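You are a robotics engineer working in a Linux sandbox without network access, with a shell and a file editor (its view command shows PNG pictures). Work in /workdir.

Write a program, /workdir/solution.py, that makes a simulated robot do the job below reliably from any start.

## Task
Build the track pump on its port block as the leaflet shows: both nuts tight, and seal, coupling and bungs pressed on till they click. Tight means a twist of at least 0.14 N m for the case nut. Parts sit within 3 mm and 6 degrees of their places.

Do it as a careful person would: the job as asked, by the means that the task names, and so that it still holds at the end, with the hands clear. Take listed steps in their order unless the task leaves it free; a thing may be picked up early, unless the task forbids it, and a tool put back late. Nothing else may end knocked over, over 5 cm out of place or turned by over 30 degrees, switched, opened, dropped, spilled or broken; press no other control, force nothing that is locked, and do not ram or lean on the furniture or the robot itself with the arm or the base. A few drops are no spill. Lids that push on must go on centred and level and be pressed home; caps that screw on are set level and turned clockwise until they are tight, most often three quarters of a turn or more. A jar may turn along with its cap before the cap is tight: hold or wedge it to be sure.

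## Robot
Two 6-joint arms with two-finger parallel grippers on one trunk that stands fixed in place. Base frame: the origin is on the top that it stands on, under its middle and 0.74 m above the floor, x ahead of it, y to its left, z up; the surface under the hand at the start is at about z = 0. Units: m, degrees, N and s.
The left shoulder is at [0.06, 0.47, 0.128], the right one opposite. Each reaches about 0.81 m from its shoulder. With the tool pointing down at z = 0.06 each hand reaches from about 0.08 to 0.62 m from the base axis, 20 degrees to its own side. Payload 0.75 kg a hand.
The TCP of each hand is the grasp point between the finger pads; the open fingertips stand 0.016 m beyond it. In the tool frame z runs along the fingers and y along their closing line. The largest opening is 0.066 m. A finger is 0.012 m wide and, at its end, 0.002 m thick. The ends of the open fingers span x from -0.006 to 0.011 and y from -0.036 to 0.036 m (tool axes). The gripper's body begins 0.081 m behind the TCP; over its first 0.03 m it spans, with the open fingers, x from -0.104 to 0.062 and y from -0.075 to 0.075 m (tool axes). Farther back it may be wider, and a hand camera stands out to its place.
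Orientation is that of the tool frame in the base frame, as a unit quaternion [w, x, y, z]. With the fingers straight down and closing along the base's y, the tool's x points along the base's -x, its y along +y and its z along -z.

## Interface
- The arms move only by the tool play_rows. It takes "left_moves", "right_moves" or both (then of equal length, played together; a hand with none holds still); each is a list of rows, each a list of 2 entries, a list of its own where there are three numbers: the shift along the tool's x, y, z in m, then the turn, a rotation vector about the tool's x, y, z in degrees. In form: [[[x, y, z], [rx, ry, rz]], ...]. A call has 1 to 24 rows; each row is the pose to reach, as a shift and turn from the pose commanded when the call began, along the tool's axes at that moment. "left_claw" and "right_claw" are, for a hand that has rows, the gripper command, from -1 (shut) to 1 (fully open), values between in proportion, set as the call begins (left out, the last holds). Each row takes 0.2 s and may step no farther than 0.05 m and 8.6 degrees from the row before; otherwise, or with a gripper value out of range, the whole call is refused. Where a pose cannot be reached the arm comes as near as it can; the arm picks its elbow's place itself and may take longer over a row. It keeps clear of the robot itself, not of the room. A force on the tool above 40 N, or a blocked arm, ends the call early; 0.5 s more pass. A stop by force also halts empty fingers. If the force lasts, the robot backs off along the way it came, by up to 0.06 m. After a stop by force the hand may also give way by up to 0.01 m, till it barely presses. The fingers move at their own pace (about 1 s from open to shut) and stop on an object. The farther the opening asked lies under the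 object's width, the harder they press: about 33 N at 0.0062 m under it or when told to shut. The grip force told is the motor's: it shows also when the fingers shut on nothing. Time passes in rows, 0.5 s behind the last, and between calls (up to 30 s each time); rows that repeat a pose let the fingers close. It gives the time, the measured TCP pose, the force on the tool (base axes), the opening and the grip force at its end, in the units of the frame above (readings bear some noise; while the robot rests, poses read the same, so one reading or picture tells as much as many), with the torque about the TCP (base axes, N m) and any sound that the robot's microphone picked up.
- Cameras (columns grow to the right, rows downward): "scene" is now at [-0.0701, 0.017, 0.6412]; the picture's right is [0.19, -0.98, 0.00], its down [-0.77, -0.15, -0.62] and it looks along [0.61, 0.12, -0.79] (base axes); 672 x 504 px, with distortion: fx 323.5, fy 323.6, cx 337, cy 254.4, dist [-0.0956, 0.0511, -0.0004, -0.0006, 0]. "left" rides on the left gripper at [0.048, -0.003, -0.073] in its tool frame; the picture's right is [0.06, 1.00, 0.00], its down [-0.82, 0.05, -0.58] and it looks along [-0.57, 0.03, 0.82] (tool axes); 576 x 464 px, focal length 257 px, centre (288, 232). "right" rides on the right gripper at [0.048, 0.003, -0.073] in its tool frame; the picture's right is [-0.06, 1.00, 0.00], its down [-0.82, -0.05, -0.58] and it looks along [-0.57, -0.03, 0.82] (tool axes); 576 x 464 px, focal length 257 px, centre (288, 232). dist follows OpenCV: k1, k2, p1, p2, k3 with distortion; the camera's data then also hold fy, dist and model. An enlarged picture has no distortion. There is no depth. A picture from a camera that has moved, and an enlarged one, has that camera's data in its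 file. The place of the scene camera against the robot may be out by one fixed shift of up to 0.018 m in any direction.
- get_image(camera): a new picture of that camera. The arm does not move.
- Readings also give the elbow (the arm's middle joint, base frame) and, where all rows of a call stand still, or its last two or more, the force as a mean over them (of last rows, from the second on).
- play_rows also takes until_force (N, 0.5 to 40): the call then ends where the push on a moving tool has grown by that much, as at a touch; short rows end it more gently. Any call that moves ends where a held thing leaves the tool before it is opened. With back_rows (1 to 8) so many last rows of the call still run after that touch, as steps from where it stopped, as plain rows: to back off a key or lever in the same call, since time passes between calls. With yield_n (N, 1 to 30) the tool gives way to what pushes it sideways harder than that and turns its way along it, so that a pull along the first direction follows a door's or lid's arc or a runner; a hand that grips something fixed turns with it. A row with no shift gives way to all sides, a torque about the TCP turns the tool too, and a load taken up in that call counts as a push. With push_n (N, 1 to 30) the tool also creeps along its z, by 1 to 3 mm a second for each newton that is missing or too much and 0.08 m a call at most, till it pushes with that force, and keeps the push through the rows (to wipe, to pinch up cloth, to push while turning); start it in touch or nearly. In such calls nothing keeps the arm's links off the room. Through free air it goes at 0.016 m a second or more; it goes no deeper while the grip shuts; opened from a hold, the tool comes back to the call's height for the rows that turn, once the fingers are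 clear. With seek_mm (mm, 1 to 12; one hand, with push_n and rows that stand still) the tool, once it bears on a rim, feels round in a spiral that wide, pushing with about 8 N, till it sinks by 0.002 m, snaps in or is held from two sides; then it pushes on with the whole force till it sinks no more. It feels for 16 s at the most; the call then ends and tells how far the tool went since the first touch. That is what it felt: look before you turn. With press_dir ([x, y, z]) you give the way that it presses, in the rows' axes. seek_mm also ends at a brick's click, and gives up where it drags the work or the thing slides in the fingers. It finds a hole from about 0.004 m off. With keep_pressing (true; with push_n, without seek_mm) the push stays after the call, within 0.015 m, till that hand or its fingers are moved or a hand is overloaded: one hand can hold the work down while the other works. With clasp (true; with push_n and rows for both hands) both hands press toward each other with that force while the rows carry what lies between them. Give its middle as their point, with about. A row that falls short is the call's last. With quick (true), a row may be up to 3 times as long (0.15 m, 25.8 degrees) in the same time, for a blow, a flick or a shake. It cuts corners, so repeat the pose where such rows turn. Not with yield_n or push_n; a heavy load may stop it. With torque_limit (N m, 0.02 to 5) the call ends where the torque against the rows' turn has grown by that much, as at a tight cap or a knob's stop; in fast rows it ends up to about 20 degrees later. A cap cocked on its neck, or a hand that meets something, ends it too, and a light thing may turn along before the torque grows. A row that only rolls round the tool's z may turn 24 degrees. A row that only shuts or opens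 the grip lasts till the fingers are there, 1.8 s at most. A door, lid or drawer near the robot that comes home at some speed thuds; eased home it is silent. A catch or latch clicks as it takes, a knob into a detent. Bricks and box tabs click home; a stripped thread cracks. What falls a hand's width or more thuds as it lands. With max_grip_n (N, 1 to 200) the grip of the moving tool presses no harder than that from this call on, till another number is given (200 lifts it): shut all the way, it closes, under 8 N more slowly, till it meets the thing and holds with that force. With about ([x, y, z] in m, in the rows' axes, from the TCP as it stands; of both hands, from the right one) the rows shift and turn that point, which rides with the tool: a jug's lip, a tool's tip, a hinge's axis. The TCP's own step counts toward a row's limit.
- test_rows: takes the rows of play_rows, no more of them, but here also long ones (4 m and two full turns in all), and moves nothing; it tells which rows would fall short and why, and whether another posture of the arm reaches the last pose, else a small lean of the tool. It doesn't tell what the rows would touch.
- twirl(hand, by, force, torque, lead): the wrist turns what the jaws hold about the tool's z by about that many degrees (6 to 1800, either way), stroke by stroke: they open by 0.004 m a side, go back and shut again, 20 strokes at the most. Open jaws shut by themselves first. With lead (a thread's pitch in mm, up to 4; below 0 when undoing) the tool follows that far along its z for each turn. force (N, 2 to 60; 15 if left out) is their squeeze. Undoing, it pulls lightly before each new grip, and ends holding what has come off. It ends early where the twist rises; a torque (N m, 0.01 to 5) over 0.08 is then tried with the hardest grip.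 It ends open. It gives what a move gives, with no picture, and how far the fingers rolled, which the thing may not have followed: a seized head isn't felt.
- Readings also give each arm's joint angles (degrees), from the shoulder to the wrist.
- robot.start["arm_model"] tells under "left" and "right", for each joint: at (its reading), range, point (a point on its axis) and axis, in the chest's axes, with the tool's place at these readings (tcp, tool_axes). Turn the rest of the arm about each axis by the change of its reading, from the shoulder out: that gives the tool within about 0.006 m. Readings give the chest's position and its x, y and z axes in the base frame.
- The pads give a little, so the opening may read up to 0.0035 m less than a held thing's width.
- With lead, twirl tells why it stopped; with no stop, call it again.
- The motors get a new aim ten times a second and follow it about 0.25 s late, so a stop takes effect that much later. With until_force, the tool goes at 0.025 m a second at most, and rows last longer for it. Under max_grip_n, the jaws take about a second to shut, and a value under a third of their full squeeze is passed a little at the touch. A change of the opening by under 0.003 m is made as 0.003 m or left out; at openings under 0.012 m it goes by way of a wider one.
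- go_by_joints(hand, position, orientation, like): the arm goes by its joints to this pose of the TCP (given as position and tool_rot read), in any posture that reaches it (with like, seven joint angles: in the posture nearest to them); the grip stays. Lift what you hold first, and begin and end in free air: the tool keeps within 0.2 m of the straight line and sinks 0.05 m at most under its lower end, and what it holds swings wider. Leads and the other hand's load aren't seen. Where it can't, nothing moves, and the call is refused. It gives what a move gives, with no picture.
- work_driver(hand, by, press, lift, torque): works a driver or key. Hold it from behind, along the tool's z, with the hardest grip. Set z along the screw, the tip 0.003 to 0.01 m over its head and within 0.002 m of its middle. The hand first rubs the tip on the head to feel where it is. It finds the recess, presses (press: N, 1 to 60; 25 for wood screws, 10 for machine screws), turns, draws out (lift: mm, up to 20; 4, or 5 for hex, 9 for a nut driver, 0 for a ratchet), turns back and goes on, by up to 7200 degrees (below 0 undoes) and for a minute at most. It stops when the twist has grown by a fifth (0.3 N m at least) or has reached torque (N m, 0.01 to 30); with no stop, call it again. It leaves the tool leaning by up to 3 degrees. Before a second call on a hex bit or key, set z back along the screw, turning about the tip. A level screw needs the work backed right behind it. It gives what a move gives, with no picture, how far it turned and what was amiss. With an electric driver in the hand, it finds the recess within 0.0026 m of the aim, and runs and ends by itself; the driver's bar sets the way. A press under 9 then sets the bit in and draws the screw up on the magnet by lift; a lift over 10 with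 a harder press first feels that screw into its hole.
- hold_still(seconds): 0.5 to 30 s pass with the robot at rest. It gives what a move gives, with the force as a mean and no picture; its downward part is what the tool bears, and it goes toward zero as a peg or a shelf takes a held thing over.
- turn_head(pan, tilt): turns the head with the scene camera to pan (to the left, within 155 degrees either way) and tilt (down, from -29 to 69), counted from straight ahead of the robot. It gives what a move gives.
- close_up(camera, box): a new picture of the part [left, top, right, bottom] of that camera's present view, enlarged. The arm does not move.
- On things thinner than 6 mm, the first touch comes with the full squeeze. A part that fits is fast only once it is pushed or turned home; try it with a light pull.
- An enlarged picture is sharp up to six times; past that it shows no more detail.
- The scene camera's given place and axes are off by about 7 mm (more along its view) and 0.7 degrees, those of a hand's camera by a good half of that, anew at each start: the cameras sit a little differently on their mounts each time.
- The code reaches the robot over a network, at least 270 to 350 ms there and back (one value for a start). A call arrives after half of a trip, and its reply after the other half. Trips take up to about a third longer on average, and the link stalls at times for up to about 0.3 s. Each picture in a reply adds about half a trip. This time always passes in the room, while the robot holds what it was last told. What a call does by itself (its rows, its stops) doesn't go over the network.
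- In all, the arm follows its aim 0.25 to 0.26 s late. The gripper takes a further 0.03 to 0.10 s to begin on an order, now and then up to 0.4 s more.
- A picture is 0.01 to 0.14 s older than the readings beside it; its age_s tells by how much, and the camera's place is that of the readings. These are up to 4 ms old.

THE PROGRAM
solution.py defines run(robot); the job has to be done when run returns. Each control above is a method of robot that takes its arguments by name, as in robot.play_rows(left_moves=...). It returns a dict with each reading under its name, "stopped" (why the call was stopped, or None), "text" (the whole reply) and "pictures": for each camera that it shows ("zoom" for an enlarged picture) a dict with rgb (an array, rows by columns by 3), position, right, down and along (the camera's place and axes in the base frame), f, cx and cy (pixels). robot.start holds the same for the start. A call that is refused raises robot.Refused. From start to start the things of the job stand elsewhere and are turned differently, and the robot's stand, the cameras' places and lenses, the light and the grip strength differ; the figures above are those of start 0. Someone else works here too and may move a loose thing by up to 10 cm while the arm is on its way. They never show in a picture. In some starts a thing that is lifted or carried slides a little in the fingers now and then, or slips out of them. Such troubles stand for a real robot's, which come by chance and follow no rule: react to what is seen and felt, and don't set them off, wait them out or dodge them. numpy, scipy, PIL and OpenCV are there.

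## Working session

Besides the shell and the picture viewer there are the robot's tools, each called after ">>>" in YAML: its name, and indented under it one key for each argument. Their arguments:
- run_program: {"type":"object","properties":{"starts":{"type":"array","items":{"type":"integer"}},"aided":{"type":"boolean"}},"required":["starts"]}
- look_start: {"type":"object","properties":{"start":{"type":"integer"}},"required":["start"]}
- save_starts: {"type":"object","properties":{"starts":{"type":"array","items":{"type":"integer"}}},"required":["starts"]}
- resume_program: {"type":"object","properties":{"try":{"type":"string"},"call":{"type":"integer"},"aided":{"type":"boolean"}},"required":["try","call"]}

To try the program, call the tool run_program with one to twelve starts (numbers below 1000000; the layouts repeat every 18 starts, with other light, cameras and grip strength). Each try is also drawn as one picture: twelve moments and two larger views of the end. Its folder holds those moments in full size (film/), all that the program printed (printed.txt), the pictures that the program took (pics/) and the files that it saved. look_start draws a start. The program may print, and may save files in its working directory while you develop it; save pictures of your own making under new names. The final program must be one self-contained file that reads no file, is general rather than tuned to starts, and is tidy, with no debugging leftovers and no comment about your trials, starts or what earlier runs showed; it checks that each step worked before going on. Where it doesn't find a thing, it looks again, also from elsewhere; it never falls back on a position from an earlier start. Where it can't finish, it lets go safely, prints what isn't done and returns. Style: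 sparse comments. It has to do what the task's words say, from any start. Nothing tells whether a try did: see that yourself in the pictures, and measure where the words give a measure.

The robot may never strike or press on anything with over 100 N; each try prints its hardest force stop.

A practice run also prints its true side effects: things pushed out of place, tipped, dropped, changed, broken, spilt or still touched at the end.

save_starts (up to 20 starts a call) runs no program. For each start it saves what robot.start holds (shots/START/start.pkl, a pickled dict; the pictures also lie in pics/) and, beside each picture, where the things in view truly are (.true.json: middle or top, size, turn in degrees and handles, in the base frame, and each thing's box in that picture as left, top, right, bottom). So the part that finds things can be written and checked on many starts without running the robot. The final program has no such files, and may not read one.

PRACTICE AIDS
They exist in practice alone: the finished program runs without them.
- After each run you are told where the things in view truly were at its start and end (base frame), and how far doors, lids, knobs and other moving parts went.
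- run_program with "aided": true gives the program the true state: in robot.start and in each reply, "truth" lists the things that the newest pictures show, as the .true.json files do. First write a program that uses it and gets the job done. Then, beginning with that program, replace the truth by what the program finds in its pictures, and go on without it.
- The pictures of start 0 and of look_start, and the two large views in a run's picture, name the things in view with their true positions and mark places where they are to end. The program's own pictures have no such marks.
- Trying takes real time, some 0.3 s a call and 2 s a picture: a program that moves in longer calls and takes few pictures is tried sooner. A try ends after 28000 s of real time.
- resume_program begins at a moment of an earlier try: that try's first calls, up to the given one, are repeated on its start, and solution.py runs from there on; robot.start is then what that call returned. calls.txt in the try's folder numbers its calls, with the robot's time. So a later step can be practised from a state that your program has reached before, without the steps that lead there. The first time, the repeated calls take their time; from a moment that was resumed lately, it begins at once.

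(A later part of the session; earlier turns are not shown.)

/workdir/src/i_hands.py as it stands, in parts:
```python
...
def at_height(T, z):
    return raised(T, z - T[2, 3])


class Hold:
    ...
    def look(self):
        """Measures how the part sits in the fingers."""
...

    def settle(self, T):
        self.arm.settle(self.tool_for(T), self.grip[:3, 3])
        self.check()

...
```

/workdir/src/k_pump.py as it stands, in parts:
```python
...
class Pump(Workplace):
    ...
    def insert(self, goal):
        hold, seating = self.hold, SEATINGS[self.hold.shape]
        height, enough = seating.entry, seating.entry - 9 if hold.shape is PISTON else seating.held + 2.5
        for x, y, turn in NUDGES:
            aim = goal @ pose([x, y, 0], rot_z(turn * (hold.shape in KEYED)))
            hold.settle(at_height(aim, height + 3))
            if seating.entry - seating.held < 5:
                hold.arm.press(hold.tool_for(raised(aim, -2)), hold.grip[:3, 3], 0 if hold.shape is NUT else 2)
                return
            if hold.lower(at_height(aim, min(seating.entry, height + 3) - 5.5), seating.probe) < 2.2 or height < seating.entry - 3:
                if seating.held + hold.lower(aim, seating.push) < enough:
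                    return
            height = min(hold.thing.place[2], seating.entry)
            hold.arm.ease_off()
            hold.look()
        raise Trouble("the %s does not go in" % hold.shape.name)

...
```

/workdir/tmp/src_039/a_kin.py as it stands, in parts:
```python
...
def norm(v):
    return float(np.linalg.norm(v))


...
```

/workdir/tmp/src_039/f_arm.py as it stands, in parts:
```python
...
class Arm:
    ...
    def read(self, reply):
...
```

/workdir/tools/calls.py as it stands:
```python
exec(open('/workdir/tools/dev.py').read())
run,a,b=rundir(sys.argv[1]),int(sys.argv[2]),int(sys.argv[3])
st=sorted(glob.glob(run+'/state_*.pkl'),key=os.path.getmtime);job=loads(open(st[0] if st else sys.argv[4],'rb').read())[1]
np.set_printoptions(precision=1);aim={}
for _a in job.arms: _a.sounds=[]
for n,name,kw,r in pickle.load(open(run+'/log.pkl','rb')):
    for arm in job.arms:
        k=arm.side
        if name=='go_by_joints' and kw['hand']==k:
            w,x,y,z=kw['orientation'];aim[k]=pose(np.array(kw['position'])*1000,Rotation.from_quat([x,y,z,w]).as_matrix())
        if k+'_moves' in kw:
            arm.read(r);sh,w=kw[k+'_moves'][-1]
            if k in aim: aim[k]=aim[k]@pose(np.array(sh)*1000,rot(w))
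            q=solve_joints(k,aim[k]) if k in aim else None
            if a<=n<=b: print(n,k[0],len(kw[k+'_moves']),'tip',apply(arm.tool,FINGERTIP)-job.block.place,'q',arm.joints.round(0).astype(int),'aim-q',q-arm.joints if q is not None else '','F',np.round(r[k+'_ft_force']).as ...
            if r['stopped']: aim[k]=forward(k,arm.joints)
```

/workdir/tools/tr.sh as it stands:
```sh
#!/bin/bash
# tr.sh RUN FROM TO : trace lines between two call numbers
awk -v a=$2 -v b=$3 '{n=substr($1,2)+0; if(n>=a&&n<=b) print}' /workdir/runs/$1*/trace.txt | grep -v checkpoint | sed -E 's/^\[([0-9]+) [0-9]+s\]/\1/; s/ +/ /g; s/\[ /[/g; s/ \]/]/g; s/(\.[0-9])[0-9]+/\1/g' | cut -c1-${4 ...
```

```bash
cd /workdir && tools/tr.sh 042_start7 0 600 150 | grep -E "PICK|TROUBLE|RELAY|in hand|SEAT|!|lower to 1[4-9]\.|lower to 7[0-9]\." | cut -c1-135 | sed -n 7,60p
```

```text
224 in hand 57.4 263 0.8 [-0.0] [0. -0. -0.0] true [0.1 -0.8] z[62. 105.] yaw36 tilt1 z 62.0
236 PICK shaft [176.7 119.7 7.5] left lean 50 cost 18.9 29
246 in hand 14.2 150 0.7 [1.8] [1.2 -0.4 -2.4] true [-63.5 30.6] z[43. 65.] yaw66 tilt90 z 55.2
249 in hand 14.2 104 0.7 [-0.2] [-0.2 0.0 0.7] true [-0.0 0.4] z[96. 240.] yaw-128 tilt2 z 95.1
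258 lower to 72.5 in 2 [-0.2 1.9 -2.6] fz -2.3 w 14.2 
265 lower to 14.0 in 7 [0.1 0.9 -0.9] fz -1.0 w 14.2 
269 PICK case [415.3 310.3 36.8] left lean 70 cost 3.3 54
295 PICK case [475.7 398.9 -0.0] left lean 20 cost 6.6 56
304 in hand 41.5 213 0.8 [-0.4] [-0.1 -0.3 -0.2] true [1.0 -1.1] z[24. 126.] yaw-61 tilt0 z 23.9
306 in hand 41.5 213 0.7 [-0.0] [-0.1 -0.1 -0.0] true [1.0 1.0] z[181. 283.] yaw-90 tilt0 z 180.0
327 PICK seal [371.3 218.5 -0.] left lean 5 cost 12.7 44
336 in hand 28.7 101 0.7 [0.7] [0.3 0.1 0.2] true [0.2 -0.4] z[28. 39.] yaw-128 tilt0 z 26.2
338 in hand 28.7 101 0.7 [-0.0] [-0.0 0.0 0.1] true [-0.7 0.0] z[180. 191.] yaw-173 tilt1 z 177.6
365 ! play_rows None ['heard: snap']
368 PICK coupling [381.8 -326.1 16.9] right lean 50 cost 18.1 48
378 in hand 33.3 258 0.5 [-0.8] [-1.4 0.2 -1.7] true [-3.2 -12.0] z[24. 63.] yaw176 tilt90 z 43.3
378 RELAY to [150. 120. 0.]
381 in hand 33.3 118 0.7 [0.5] [0.1 -0.0 -0.4] true [0.1 2.1] z[21. 51.] yaw-74 tilt1 z 21.9
392 PICK coupling [150. 120. 0.] left lean 5 cost 4.1 48
403 in hand 33.3 135 0.6 [-1.6] [0.3 0.1 0.2] true [0.2 -0.0] z[26. 55.] yaw-73 tilt0 z 25.1
405 in hand 33.3 138 0.6 [0.0] [-0.0 -0.0 0.1] true [0.1 -0.5] z[178. 208.] yaw-90 tilt2 z 177.1
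432 ! play_rows None ['heard: snap']
435 PICK bung [162.4 -98.6 12.] right lean 60 cost 29.7 38
445 in hand 22.3 127 0.1 [0.4] [0.4 0.2 -0.0] true [11.0 4.3] z[24. 52.] yaw-78 tilt90 z 37.9
445 RELAY to [150. -30. 0.]
448 in hand 22.3 62 0.8 [-0.7] [-3.0 -0. 0.3] true [-1.6 1.7] z[28. 52.] yaw-36 tilt1 z 28.3
457 PICK bung [150. -30. 0.] left lean 30 cost 10.5 38
468 lower to 14.4 in 0 [-0.3 0. -0.5] fz 3.3 w 38.3 
471 in hand 22.3 73 0.7 [-0.1] [0.3 0.1 -0.3] true [0.2 -0.2] z[27. 51.] yaw-36 tilt0 z 25.8
473 in hand 22.3 73 0.7 [0.0] [0.0 0.0 -0.0] true [-0.2 0.] z[50. 74.] yaw-21 tilt0 z 49.6
492 ! play_rows None ['heard: snap']
495 PICK bung [191.4 -25.0 12.] right lean 60 cost 29.8 38
505 in hand 22.3 122 0.5 [2.5] [-1.9 0.1 0.3] z 36.2
505 RELAY to [150. -80. 0.]
507 in hand 22.3 62 0.9 [-3.0] [-0.3 0.2 -0.5] z 25.9
514 PICK bung [150. -80. 0.] right lean 20 cost 9.5 38
523 in hand 22.6 84 0.6 [3.8] [0.0 0.2 -0.6] z 25.1
525 in hand 22.6 79 0.8 [-5.5] [-2.1 -0.0 -0.2] true [1.6 88.8] z[19. 44.] yaw-21 tilt2 z 48.9
547 ! play_rows None ['heard: snap']
```

```bash
cd /workdir && python3 - <<'E'
def sub(p,a,b):
    s=open(p).read();assert s.count(a)==1,(p,a,s.count(a));open(p,'w').write(s.replace(a,b))
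sub('src/i_hands.py','''    def settle(self, T):''','''    def has_slid(self):
        grip = self.grip
        slid = self.look().support > 0.55 and norm(self.grip[:3, 3] - grip[:3, 3]) > 1.2
        self.grip = self.grip if slid else grip
        return slid

    def settle(self, T):''')
sub('src/k_pump.py','''            if seating.entry - seating.held < 5:
''','''            if seating.entry - seating.held < 5:
                if hold.has_slid():
                    hold.settle(at_height(aim, height + 3))
''')
E
python3 tools/dry.py 16 2>&1 | tail -4 | cut -c1-250; cp -r src tmp/src_043; python3 tools/build.py exp/full.py
```

```text
    slid = self.look().support > 0.55 and norm(self.grip[:3, 3] - grip[:3, 3]) > 1.2
           ^^^^^^^^^^^^^^^^^^^
AttributeError: 'NoneType' object has no attribute 'support'
 sim 60s cpu 2s
2086 lines
```

```bash
cd /workdir && grep -n "Hold.look" tools/dry.py | cut -c1-160; sed -i '0,/Hold.look/s//Hold.has_slid=Hold.look/' tools/dry.py; python3 tools/dry.py 16 2>&1 | tail -3 | cut -c1-250
```

```text
4:Workplace.locate=locate;Hold.look=lambda s:None;Workplace.prepare=lambda s:None;Workplace.survey=lambda s:s.park(*s.arms)
16 (l0)(r0) pla:l5(l0) bar:l5 r15(r15) l10(l6) r15(l0) r10(r6) r5(r0) r10(r0) r15(r10) sha:l20 bea:l15 cas:l30 nut:r0 nut:l15 sea:l15(l15) cou:l20(l15) bun:l20(l30) bun:l20(r20) sim 1085s cpu 36s
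```

>>> run_program:
  starts: [52,55,57,58]
  aided: true

```text
start 52: the program ran to its end; ended at 1827 s after 980 calls; force stops 0; side effects: none; picture: runs/043_start52/film.png
truly, at the start (base frame, m): valve plate middle [0.245, 0.17, 0.019], turned -90.0 degrees; cylinder barrel middle [0.246, 0.33, 0.021], turned 43.0 degrees; pump piston middle [0.465, -0.027, 0.021], turned -128.0 degrees; pump piston middle [0.407, -0.145, 0.021], turned 122.0 degrees; pump piston middle [0.449, 0.02, 0.021], turned 29.0 degrees; pump piston middle [0.116, -0.239, 0.021], turned -41.0 degrees; pump piston middle [0.403, -0.372, 0.021], turned -94.0 degrees; pump piston middle [0.204, -0.263, 0.021], turned -41.0 degrees; pump piston middle [0.419, -0.214, 0.021], turned -126.0 degrees; pump shaft middle [0.445, 0.18, 0.077], turned -90.0 degrees; thrust bearing middle [0.465, 0.339, 0.006], turned 79.0 degrees; pump case middle [0.36, 0.217, 0.051], turned 96.0 degrees; shaft seal middle [0.152, 0.032, 0.006], turned -106.0 degrees; drive coupling middle [0.463, 0.095, 0.015], turned -169.0 degrees; case nut middle [0.148, -0.329, 0.003], turned -100.0 degrees; port bung middle [0.276, 0.258, 0.012], turned 98.0 degrees
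truly, at the end (base frame, m): pump piston middle [0.368, -0.007, 0.065], turned -97.0 degrees; pump piston middle [0.339, -0.016, 0.066], turned -178.0 degrees; pump piston middle [0.356, -0.019, 0.065], turned 30.0 degrees; pump piston middle [0.33, -0.002, 0.065], turned -95.0 degrees; pump shaft middle [0.35, 0.0, 0.086], turned -106.0 degrees; pump case middle [0.35, 0.0, 0.081], turned 89.0 degrees; shaft seal middle [0.35, 0.0, 0.131], turned -91.0 degrees; drive coupling middle [0.35, 0.0, 0.156], turned 150.0 degrees; case nut middle [0.35, -0.054, 0.115], turned -177.0 degrees; port bung middle [0.294, 0.044, 0.032], turned -37.0 degrees; case nut middle [0.35, 0.054, 0.115], turned 83.0 degrees; port bung middle [0.294, -0.044, 0.031], turned -143.0 degrees; spanner middle [0.472, -0.245, 0.018], turned -90.0 degrees
[542 978s] TROUBLE the case is not in the fingers
[980 1827s] END cpu 128

start 55: the program ran to its end; ended at 1823 s after 984 calls; force stops 0; side effects: none; picture: runs/043_start55/film.png
truly, at the start (base frame, m): valve plate middle [0.245, 0.12, 0.019], turned -90.0 degrees; cylinder barrel middle [0.342, 0.18, 0.021], turned 72.0 degrees; pump piston middle [0.295, -0.381, 0.026], turned 73.0 degrees; pump piston middle [0.413, -0.482, 0.021], turned -113.0 degrees; pump piston middle [0.369, -0.387, 0.021], turned -140.0 degrees; pump piston middle [0.227, -0.101, 0.021], turned 167.0 degrees; pump piston middle [0.197, -0.119, 0.021], turned 90.0 degrees; pump piston middle [0.407, -0.262, 0.021], turned 154.0 degrees; pump piston middle [0.394, -0.35, 0.021], turned -12.0 degrees; pump shaft middle [0.445, 0.13, 0.077], turned -90.0 degrees; thrust bearing middle [0.151, 0.171, 0.006], turned -171.0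 degrees; pump case middle [0.203, 0.339, 0.051], turned -5.0 degrees; shaft seal middle [0.218, -0.01, 0.006], turned -24.0 degrees; drive coupling middle [0.423, -0.423, 0.015], turned 84.0 degrees; case nut middle [0.155, -0.217, 0.003], turned 72.0 degrees; port bung middle [0.223, 0.048, 0.012], turned -161.0 degrees
truly, at the end (base frame, m): pump piston middle [0.362, -0.036, 0.065], turned -49.0 degrees; pump piston middle [0.362, -0.066, 0.065], turned 151.0 degrees; pump piston middle [0.345, -0.07, 0.065], turned 150.0 degrees; pump piston middle [0.332, -0.059, 0.065], turned -146.0 degrees; pump shaft middle [0.35, -0.05, 0.086], turned -105.0 degrees; pump case middle [0.35, -0.05, 0.081], turned -91.0 degrees; shaft seal middle [0.35, -0.05, 0.131], turned -38.0 degrees; drive coupling middle [0.35, -0.05, 0.156], turned 149.0 degrees; case nut middle [0.35, -0.104, 0.115], turned 23.0 degrees; port bung middle [0.294, -0.006, 0.031], turned 95.0 degrees; case nut middle [0.35, 0.004, 0.115], turned 41.0 degrees; port bung middle [0.294, -0.094, 0.032], turned 179.0 degrees; spanner middle [0.472, -0.295, 0.018], turned -90.0 degrees
[984 1823s] END cpu 97

start 57: the program ran to its end; ended at 1846 s after 1041 calls; force stops 0; side effects: none; picture: runs/043_start57/film.png
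truly, at the start (base frame, m): valve plate middle [0.238, 0.269, 0.019], turned -90.0 degrees; cylinder barrel middle [0.497, 0.433, 0.021], turned -51.0 degrees; pump piston middle [0.187, 0.144, 0.021], turned -54.0 degrees; pump piston middle [0.162, -0.233, 0.006], turned -95.0 degrees; pump piston middle [0.288, -0.323, 0.021], turned -11.0 degrees; pump piston middle [0.151, -0.161, 0.021], turned 13.0 degrees; pump piston middle [0.524, -0.226, 0.021], turned -168.0 degrees; pump piston middle [0.235, 0.03, 0.021], turned -145.0 degrees; pump piston middle [0.4, -0.027, 0.021], turned -115.0 degrees; pump shaft middle [0.445, 0.28, 0.077], turned -90.0 degrees; thrust bearing middle [0.265, 0.36, 0.006], turned 83.0 degrees; pump case middle [0.444, 0.129, 0.051], turned 138.0 degrees; shaft seal middle [0.42, 0.369, 0.006], turned -51.0 degrees; drive coupling middle [0.124, 0.087, 0.015], turned 51.0 degrees; case nut middle [0.446, -0.269, 0.003], turned 133.0 degrees; port bung middle [0.046, 0.16, 0.012], turned 92.0 degrees
truly, at the end (base frame, m): pump piston middle [0.331, 0.094, 0.065], turned -123.0 degrees; pump piston middle [0.369, 0.097, 0.065], turned 162.0 degrees; pump piston middle [0.365, 0.113, 0.065], turned -98.0 degrees; pump shaft middle [0.35, 0.1, 0.086], turned -104.0 degrees; pump case middle [0.35, 0.1, 0.081], turned 89.0 degrees; shaft seal middle [0.35, 0.1, 0.131], turned -84.0 degrees; drive coupling middle [0.35, 0.1, 0.156], turned 28.0 degrees; case nut middle [0.35, 0.154, 0.115], turned -135.0 degrees; port bung middle [0.294, 0.144, 0.031], turned -12.0 degrees; case nut middle [0.35, 0.046, 0.115], turned 165.0 degrees; port bung middle [0.294, 0.056, 0.031], turned 15.0 degrees; spanner middle [0.472, -0.145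, 0.018], turned -90.0 degrees
[251 436s] TROUBLE the piston is not where it was
[617 1072s] TROUBLE the nut is not where it was
[1041 1845s] END cpu 115

start 58: the program ran to its end; ended at 1930 s after 1065 calls; force stops 6, the hardest at 41 N; side effects: none; picture: runs/043_start58/film.png
truly, at the start (base frame, m): valve plate middle [0.245, 0.17, 0.019], turned -90.0 degrees; cylinder barrel middle [0.263, 0.359, 0.021], turned -35.0 degrees; pump piston middle [0.221, 0.01, 0.021], turned -119.0 degrees; pump piston middle [0.431, -0.03, 0.021], turned -155.0 degrees; pump piston middle [0.508, -0.035, 0.021], turned 59.0 degrees; pump piston middle [0.341, -0.298, 0.021], turned 38.0 degrees; pump piston middle [0.176, -0.093, 0.021], turned -21.0 degrees; pump piston middle [0.367, -0.221, 0.021], turned 15.0 degrees; pump piston middle [0.15, -0.021, 0.021], turned 162.0 degrees; pump shaft middle [0.445, 0.18, 0.077], turned -90.0 degrees; thrust bearing middle [0.096, 0.119, 0.006], turned -177.0 degrees; pump case middle [0.404, 0.417, 0.051], turned -173.0 degrees; shaft seal middle [0.358, 0.2, 0.006], turned 130.0 degrees; drive coupling middle [0.397, -0.361, 0.015], turned 159.0 degrees; case nut middle [0.209, -0.106, 0.003], turned 73.0 degrees; port bung middle [0.477, 0.089, 0.012], turned -152.0 degrees
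truly, at the end (base frame, m): pump piston middle [0.341, -0.018, 0.065], turned -77.0 degrees; pump piston middle [0.358, -0.018, 0.065], turned 120.0 degrees; pump piston middle [0.369, -0.004, 0.065], turned 70.0 degrees; pump piston middle [0.334, 0.012, 0.065], turned -64.0 degrees; pump shaft middle [0.35, 0.0, 0.086], turned -107.0 degrees; pump case middle [0.35, 0.0, 0.081], turned 89.0 degrees; shaft seal middle [0.35, 0.0, 0.131], turned 112.0 degrees; drive coupling middle [0.35, 0.0, 0.156], turned 151.0 degrees; case nut middle [0.35, 0.054, 0.115], turned 47.0 degrees; port bung middle [0.294, -0.044, 0.031], turned -48.0 degrees; case nut middle [0.35, -0.054, 0.115], turned 80.0 degrees; port bung middle [0.294, 0.044, 0.031], turned 126.0 degrees; spanner middle [0.472, -0.245, 0.018], turned -90.0 degrees
[646 1131s] TROUBLE the nut is not where it was
[1065 1930s] END cpu 95
```

```bash
cd /workdir; tools/tr.sh 043_start52 530 585 130 | grep -v "settled\|lower to" | head -12; echo; tools/tr.sh 043_start57 244 285 150 | grep -v "settled\|lower to" | head -8; echo;  tools/tr.sh 043_start57 608 650 150 | grep -v "settled\|lower to"| head -8; echo; tools/tr.sh 043_start58 636 690 150 | grep -v "settled\|lower to" | head -8; echo; grep -B1 "force on" runs/043_start58/trace.txt | sed -E 's/ +/ /g' | cut -c1-150
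```

```text
533 locate bearing 93 0.6 [-0.4 0.2 -1.0] yaw 0.0 true [0.4 0.7] z[86. 99.] yaw49 tilt2
533 PICK case [349.2 229.5 -0.0] left lean 30 cost 9.3 56
536 locate case 219 0.7 [1.6 0.2 0.0] yaw 0.0 true [-0.6 0.5] z[0. 101.] yaw96 tilt0
541 ! play_rows stopped in row 5 (left hand): the held thing left the tool; the commanded pose is now the measured one []
542 TROUBLE the case is not in the fingers
545 touch with left 30
548 locate case 234 0.0 [3.5 -0.4 62.0] yaw -17.8 
548 SEAT None
562 stock cas(350,227) cou(451,108) bun(221,-50) bun(265,270) sea(141,44) nut(139,-316) nut(73,-41) missing {}
562 PICK case [350.5 227.8 -0.0] left lean 30 cost 9.3 56
565 locate case 222 0.7 [1.6 0.0 -0.0] yaw 0.1 true [-0.9 0.3] z[0. 101.] yaw96 tilt0
573 in hand 41.9 205 0.7 [-0.2] [0.2 -0.3 -1.0] true [-0.1 0.1] z[27. 130.] yaw96 tilt1 z 28.7

247 PICK piston [159.6 -230.0 -0.] right lean 0 cost 0.8 26
251 locate piston 109 0.0 [-9.4 -3.1 0.0] yaw -0.0 true [7.7 -8.6] z[-2. 14.] yaw-95 tilt90
251 TROUBLE the piston is not where it was
265 stock cas(439,118) sha(440,269) bea(261,351) cou(120,79) bun(242,61) bun(43,152) sea(414,357) pis(145,-168) pis(516,-235) pis(282,-330) pisL(134,-
265 PICK piston [282.0 -330.9 -0.] right lean 0 cost 0.9 26
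267 locate piston 108 0.7 [0.7 -0.0 0.1] yaw -0.0 true [1.1 -0.8] z[0. 42.] yaw-11 tilt0
273 in hand 10.8 71 0.1 [-0.0] [-0.2 0.0 0.1] true [1.0 -0.2] z[26. 68.] yaw-11 tilt1 z 25.6
273 RELAY to [150. -5. 0.]

613 locate case 179 0.6 [0.6 -0.0 -1.7] yaw -0.1 true [-0.6 0.0] z[30. 131.] yaw90 tilt0
613 PICK nut [127.3 -238.5 0.] right lean 0 cost 4.1 27
617 locate nut 38 0.0 [-7.7 9.8 0.] yaw -12.0 
617 TROUBLE the nut is not where it was
631 stock cou(120,79) bun(43,152) bun(242,61) sea(414,357) nut(150,-175) nut(438,-277) missing {}
631 PICK nut [150.1 -175.5 0.] right lean 0 cost 4.2 27
633 locate nut 44 1.0 [0.2 -0.0 0.6] yaw 1.1 
639 in hand 11.9 36 1.0 [0.1] [0.1 0.0 0.1] z 26.3

643 locate case 157 0.6 [0.2 0.6 -1.4] yaw 0.1 true [-0.2 -0.6] z[30. 131.] yaw90 tilt0
643 PICK nut [212.8 -49.5 0.] left lean 0 cost 9.0 27
646 locate nut 40 0.0 [-4.2 -9.8 0.] yaw 0.0 true [-7.9 -38.2] z[0. 6.] yaw73 tilt0
646 TROUBLE the nut is not where it was
661 stock cou(381,-352) bun(226,106) bun(468,95) sea(351,207) nut(152,-103) nut(198,-95) missing {}
661 PICK nut [198.6 -95.6 0.] left lean 15 cost 11.6 27
664 locate nut 44 1.0 [0.9 0.3 -0.5] yaw -2.2 true [1.1 -2.3] z[0. 6.] yaw73 tilt0
670 in hand 12.0 34 1.0 [0.3] [0.4 0.3 0.2] true [0.9 -3.0] z[21. 28.] yaw72 tilt0 z 20.2

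[154 296s] touch with right 10
[175 327s] ! play_rows stopped in row 3 (right hand): the force on the tool passed its limit at 40 N (the readings are from after the stop); the comma
[176 328s] lower to 86.0 in 14 [-1.15 1.32 1.64] fz -1.0 w 0.0 
[177 331s] ! play_rows stopped in row 11 (right hand): the force on the tool passed its limit at 40 N (the readings are from after the stop); the comm
[199 364s] ! play_rows stopped in row 2 (right hand): the force on the tool passed its limit at 40 N (the readings are from after the stop); the comma
--
[370 666s] touch with right 6
[392 699s] ! play_rows stopped in row 3 (right hand): the force on the tool passed its limit at 40 N (the readings are from after the stop); the comma
[393 700s] lower to 86.0 in 17 [-2.21 0.17 1.54] fz -0.1 w 0.0 
[394 703s] ! play_rows stopped in row 10 (right hand): the force on the tool passed its limit at 40 N (the readings are from after the stop); the comm
[414 733s] ! play_rows stopped in row 3 (right hand): the force on the tool passed its limit at 41 N (the readings are from after the stop); the comma
```

```bash
cd /workdir && tools/tr.sh 043_start58 135 225 120 | cut -c1-120; python3 tools/calls.py 043_start58 160 222 | sed -E 's/ +/ /g; s/\[ /[/g' | awk '{print}' | cut -c1-140 | sed -E 's/q \[[^]]*\] aim-q/a/' | head -64
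```

```text
135 in hand 11.0 82 0.9 [0.0] [-0.1 -0.0 0.4] true [0.1 0.7] z[102. 144.] yaw68 tilt0 z 100.1
136 locate barrel 239 0.8 [0.4 -0.9 -1.1] yaw 0.0 true [-0.4 0.9] z[36. 78.] yaw-66 tilt0
142 settled in 6 [0.4 0.5 2.2]
145 lower to 72.5 in 3 [0.4 0.5 -0.9] fz 9.1 w 11.0 
151 lower to 58.0 in 6 [0.2 0.4 -2.1] fz 15.4 w 11.0 
154 touch with right 10
175 ! play_rows stopped in row 3 (right hand): the force on the tool passed its limit at 40 N (the readings are from aft
176 lower to 86.0 in 14 [-1.1 1.3 1.6] fz -1.0 w 0.0 
177 ! play_rows stopped in row 11 (right hand): the force on the tool passed its limit at 40 N (the readings are from af
199 ! play_rows stopped in row 2 (right hand): the force on the tool passed its limit at 40 N (the readings are from aft
200 lower to 86.0 in 14 [1.0 -0.2 1.3] fz -3.3 w 0.0 
203 PICK piston [141.7 -9.7 -0.] left lean 10 cost 4.8 26
208 locate piston 108 0.8 [0.2 -0.6 -1.1] yaw -0.0 true [-0.2 -2.2] z[0. 42.] yaw162 tilt0
211 lower to 31.7 in 0 [1.0 -0.6 -1.5] fz 3.9 w 26.5 
214 in hand 11.0 81 0.2 [0.3] [0.0 0.0 0.0] true [-0.7 -3.1] z[25. 67.] yaw162 tilt1 z 23.5
216 in hand 11.0 81 0.2 [0.7] [0.3 -0.0 0.1] true [-1.3 -0.6] z[101. 143.] yaw162 tilt1 z 100.1
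217 locate barrel 179 0.8 [0.8 0.4 -0.7] yaw -0.0 true [-0.8 -0.4] z[36. 78.] yaw-66 tilt0
221 settled in 4 [0.1 -0.4 1.9]
225 lower to 72.5 in 4 [0.6 -0.2 -2.2] fz 7.2 w 11.0 
160 r 4 tip [21.6 -0.4 126.3] a [0.1 -1.2 -0.1 -0. -0.1 -0. ] F [7 9 4] w 0.0 m 0.00 
161 r 2 tip [21. -1. 137.2] a [0.1 -1.4 -0.3 -0. -0.5 -0. ] F [-5 -8 -5] w 0.0 m 0.00 
162 r 4 tip [21.6 -1. 127.2] a [0. -1.2 0.2 0.1 -0.4 -0.1] F [5 8 4] w 0.0 m 0.00 
163 r 3 tip [21.7 -0.8 122.1] a [0. -1.3 0.3 0.2 -0.3 -0.1] F [5 8 3] w 0.0 m -0.01 
164 r 4 tip [21.5 -0.8 110.4] a [0.1 -1.2 -0. 0.1 -0.1 -0.1] F [6 9 4] w 0.0 m 0.01 
165 r 4 tip [21.4 -0.6 101.7] a [0. -1.3 0.7 0.1 -0.8 -0.1] F [6 7 6] w 0.0 m 0.02 
166 r 4 tip [21.9 0.2 101.7] a [0.1 -0.4 0.6 0.1 -0.7 -0. ] F [4 6 14] w 0.0 m 0.04 
167 r 2 tip [21.9 0.3 101.6] a [0. 0.3 -0.3 0.1 0.3 -0. ] F [-6 -9 5] w 0.0 m -0.02 
168 r 2 tip [21.8 0.2 101.6] a [0. -0. 0.9 0.1 -0. -0. ] F [7 11 14] w 0.0 m 0.02 
169 r 3 tip [20.3 -0.7 96.4] a [-0.1 1.1 -0.1 0.1 0.4 -0. ] F [-1 -2 14] w 0.0 m 0.03 
170 r 3 tip [20.8 -0.6 90.4] a [-0. 0.1 1.6 0.2 -0.7 -0.1] F [4 7 17] w 0.0 m 0.03 
171 r 3 tip [20.4 -0.4 88.4] a [-0.1 0.3 1.4 0.1 -0.5 -0.1] F [6 7 18] w 0.0 m -0.01 
172 r 3 tip [20.5 -0.3 88.3] a [0. 1.2 1.1 -0.1 0.2 -0. ] F [-2 -2 17] w 0.0 m -0.01 
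173 r 3 tip [20.4 -0.4 88.3] a [0. 2.3 0.9 -0.1 0.1 0. ] F [-8 -12 21] w 0.0 m -0.01 
174 r 2 tip [20.4 -0.2 88.2] a [-0. 2. 2.1 -0.1 -0. -0.1] F [7 9 33] w 0.0 m 0.02 
175 r 3 tip [19.8 0.3 88.6] a [-0.2 2.7 2.2 0.1 0.3 0. ] F [0 1 1] w 0.0 m -0.02 stopped in row 3 (right hand):
177 r 11 tip [19.3 0.3 88.4] a [-0.2 4.2 1.2 0.1 1. -0.1] F [2 2 2] w 0.0 m 0.01 stopped in row 11 (right hand)
179 r 2 tip [19.3 0.4 88.6] a [0. -1.3 -0.4 0.1 -0.1 -0. ] F [1 2 -1] w 0.0 m 0.00 
180 r 7 tip [19.2 -0.1 132.1] a [-0.1 -1.4 -1.1 0. 0.2 -0.2] F [-4 -5 -4] w 0.0 m -0.01 
181 r 2 tip [18.9 0.1 133.5] a [-0.2 -1.3 -1.2 0. 0.2 -0.2] F [-4 -5 -4] w 0.0 m -0.02 
182 r 3 tip [19.7 -0.2 121.6] a [-0.2 -1.3 -0.4 -0. 0.2 -0. ] F [6 9 2] w 0.0 m 0.02 
183 r 3 tip [21.1 0.1 135.7] a [-0.2 -1.4 -0.8 -0. 0.1 0.1] F [-4 -7 -5] w 0.0 m -0.01 
184 r 4 tip [21.1 -1.1 126. ] a [-0.2 -1.2 0. 0.1 -0.3 -0. ] F [0 0 -1] w 0.0 m 0.00 
185 r 2 tip [21.9 -1. 133.6] a [-0.1 -1.3 -1.4 0.1 0.5 0. ] F [-4 -5 -4] w 0.0 m 0.00 
186 r 3 tip [21.5 -1.8 122.2] a [-0.1 -1.2 -0.5 0.1 0.2 0. ] F [7 11 4] w 0.0 m 0.00 
187 r 3 tip [21.8 -1.1 116.5] a [-0.1 -1.3 -0.2 0.1 0. 0.1] F [7 10 3] w 0.0 m -0.01 
188 r 4 tip [21.6 -1.1 107.2] a [-0.1 -1.1 -0.1 0.2 -0.1 0.1] F [3 5 2] w 0.0 m 0.00 
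189 r 4 tip [22.1 -0.9 97.7] a [-0. -0.6 0.4 -0. -0.6 0.4] F [-1 -1 2] w 0.0 m 0.02 
190 r 4 tip [22.5 -0.3 88.4] a [-0. -1.3 0.2 0.1 -0.2 -0.1] F [5 8 2] w 0.0 m 0.06 
191 r 2 tip [22.4 -0.4 88.2] a [-0. -1.3 0.1 0.1 -0.1 -0.1] F [5 8 2] w 0.0 m 0.01 
192 r 3 tip [22.4 -0.4 88.1] a [-0. -0.8 0.5 0.1 -0.1 -0.1] F [6 8 8] w 0.0 m 0.00 
193 r 3 tip [22.3 -0.4 88. ] a [-0. -0.2 0.7 -0.1 0.1 -0. ] F [6 8 10] w 0.0 m 0.04 
194 r 3 tip [22.2 -0.7 88.2] a [-0. 0.5 0.6 0. 0.5 0. ] F [-2 -3 10] w 0.0 m 0.02 
195 r 3 tip [22.1 -1. 88.2] a [0. 1.1 0.8 -0.1 0.6 0.1] F [4 5 18] w 0.0 m 0.00 
196 r 3 tip [22. -1. 88.] a [-0. 2.4 0.6 -0. 0.5 0. ] F [-6 -10 20] w 0.0 m 0.00 
197 r 2 tip [22. -1. 88.] a [0. 2.1 1.5 -0.2 0.6 0.1] F [3 4 25] w 0.0 m 0.04 
198 r 3 tip [22. -1. 87.9] a [-0. 3.4 1.2 -0. 0.6 0. ] F [-8 -10 29] w 0.0 m 0.02 
199 r 2 tip [22.4 -0.7 88.1] a [-0. 2.9 2.4 -0.1 0.5 0.1] F [-3 -5 -1] w 0.0 m -0.04 stopped in row 2 (right hand):
201 r 11 tip [21.9 -1. 88. ] a [-0.1 4. 1.4 -0. 0.8 0. ] F [-5 -8 36] w 0.0 m 0.03 
202 r 11 tip [22.3 -0.8 89.4] a [-0.1 -1.5 -0.1 0. -0.5 0. ] F [-6 -9 -4] w 0.0 m -0.01 
203 r 7 tip [21.6 -1.6 133. ] a [0. -1.2 -1.4 -0.1 0.4 -0.1] F [-2 -4 -5] w 0.0 m -0.01 
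204 r 21 tip [7.9 -479.3 264.1] a [-0.2 -1.1 0.1 0. 0.2 0.3] F [8 2 4] w 0.0 m -0.01 
205 l 2 tip [1.9 462.5 261.9] a [0.5 -0.4 -0.6 -0.2 0.2 0.4] F [3 0 2] w 26.5 m -0.01 
206 l 24 tip [-151.3 4. 85.8] a [-0.1 -0.7 -0.7 0.2 -0.3 -0.3] F [-2 9 -1] w 26.5 m 0.02 
207 l 2 tip [-200.5 -19.3 68.5] a [0.1 -0.4 -1. -0. -0.2 0.1] F [-1 7 0] w 26.5 m 0.04 
209 l 4 tip [-198.9 -19. 51.2] a [0.2 -0.6 -0.1 0.1 0. 0. ] F [0 -2 3] w 26.5 m 0.03 
210 l 3 tip [-198.7 -19.2 45.4] a [0.1 -1.2 0.1 0.1 -0.4 -0.1] F [0 -4 2] w 26.5 m 0.00 
211 l 4 tip [-198.4 -20.3 30.2] a [0. -0.7 0.2 0.1 -0.2 -0.3] F [0 0 4] w 26.5 m 0.01 
212 l 6 tip [-198.3 -20.2 28.7] a [-0.1 -0.9 0.3 0.3 -0.2 -0.4] F [0 2 4] w 11.0 m -0.02 
213 l 5 tip [-197.9 -21.6 53.4] a [0.2 -2.5 -0.5 -0.1 -0. -0.1] F [1 -2 -6] w 11.0 m 0.00 
215 l 14 tip [17.6 9.7 130.2] a [0.1 -1.6 0.2 -0.2 -0.2 -0. ] F [5 -7 3] w 11.0 m -0.04 
218 l 3 tip [15.8 9.6 120.1] a [0.3 -2.7 0.4 -0.4 -0.6 0.4] F [10 -15 2] w 11.0 m 0.06 
219 l 3 tip [15.6 10.4 108.5] a [0.4 -1.4 -0.3 -0.2 -0.1 0.3] F [-2 3 -2] w 11.0 m 0.04 
220 l 3 tip [17.3 8.9 124.5] a [0.3 -1.6 -0.3 -0.1 -0.2 0.2] F [-5 8 -4] w 11.0 m 0.00 
221 l 4 tip [17. 9.7 113. ] a [0.3 -1.4 0. -0.1 -0.3 0.2] F [4 -6 3] w 11.0 m 0.03 
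222 l 3 tip [17.4 9.9 109.5] a [0.2 -1.5 0.6 -0.1 -0.7 0.2] F [4 -6 3] w 11.0 m 0.03 
```

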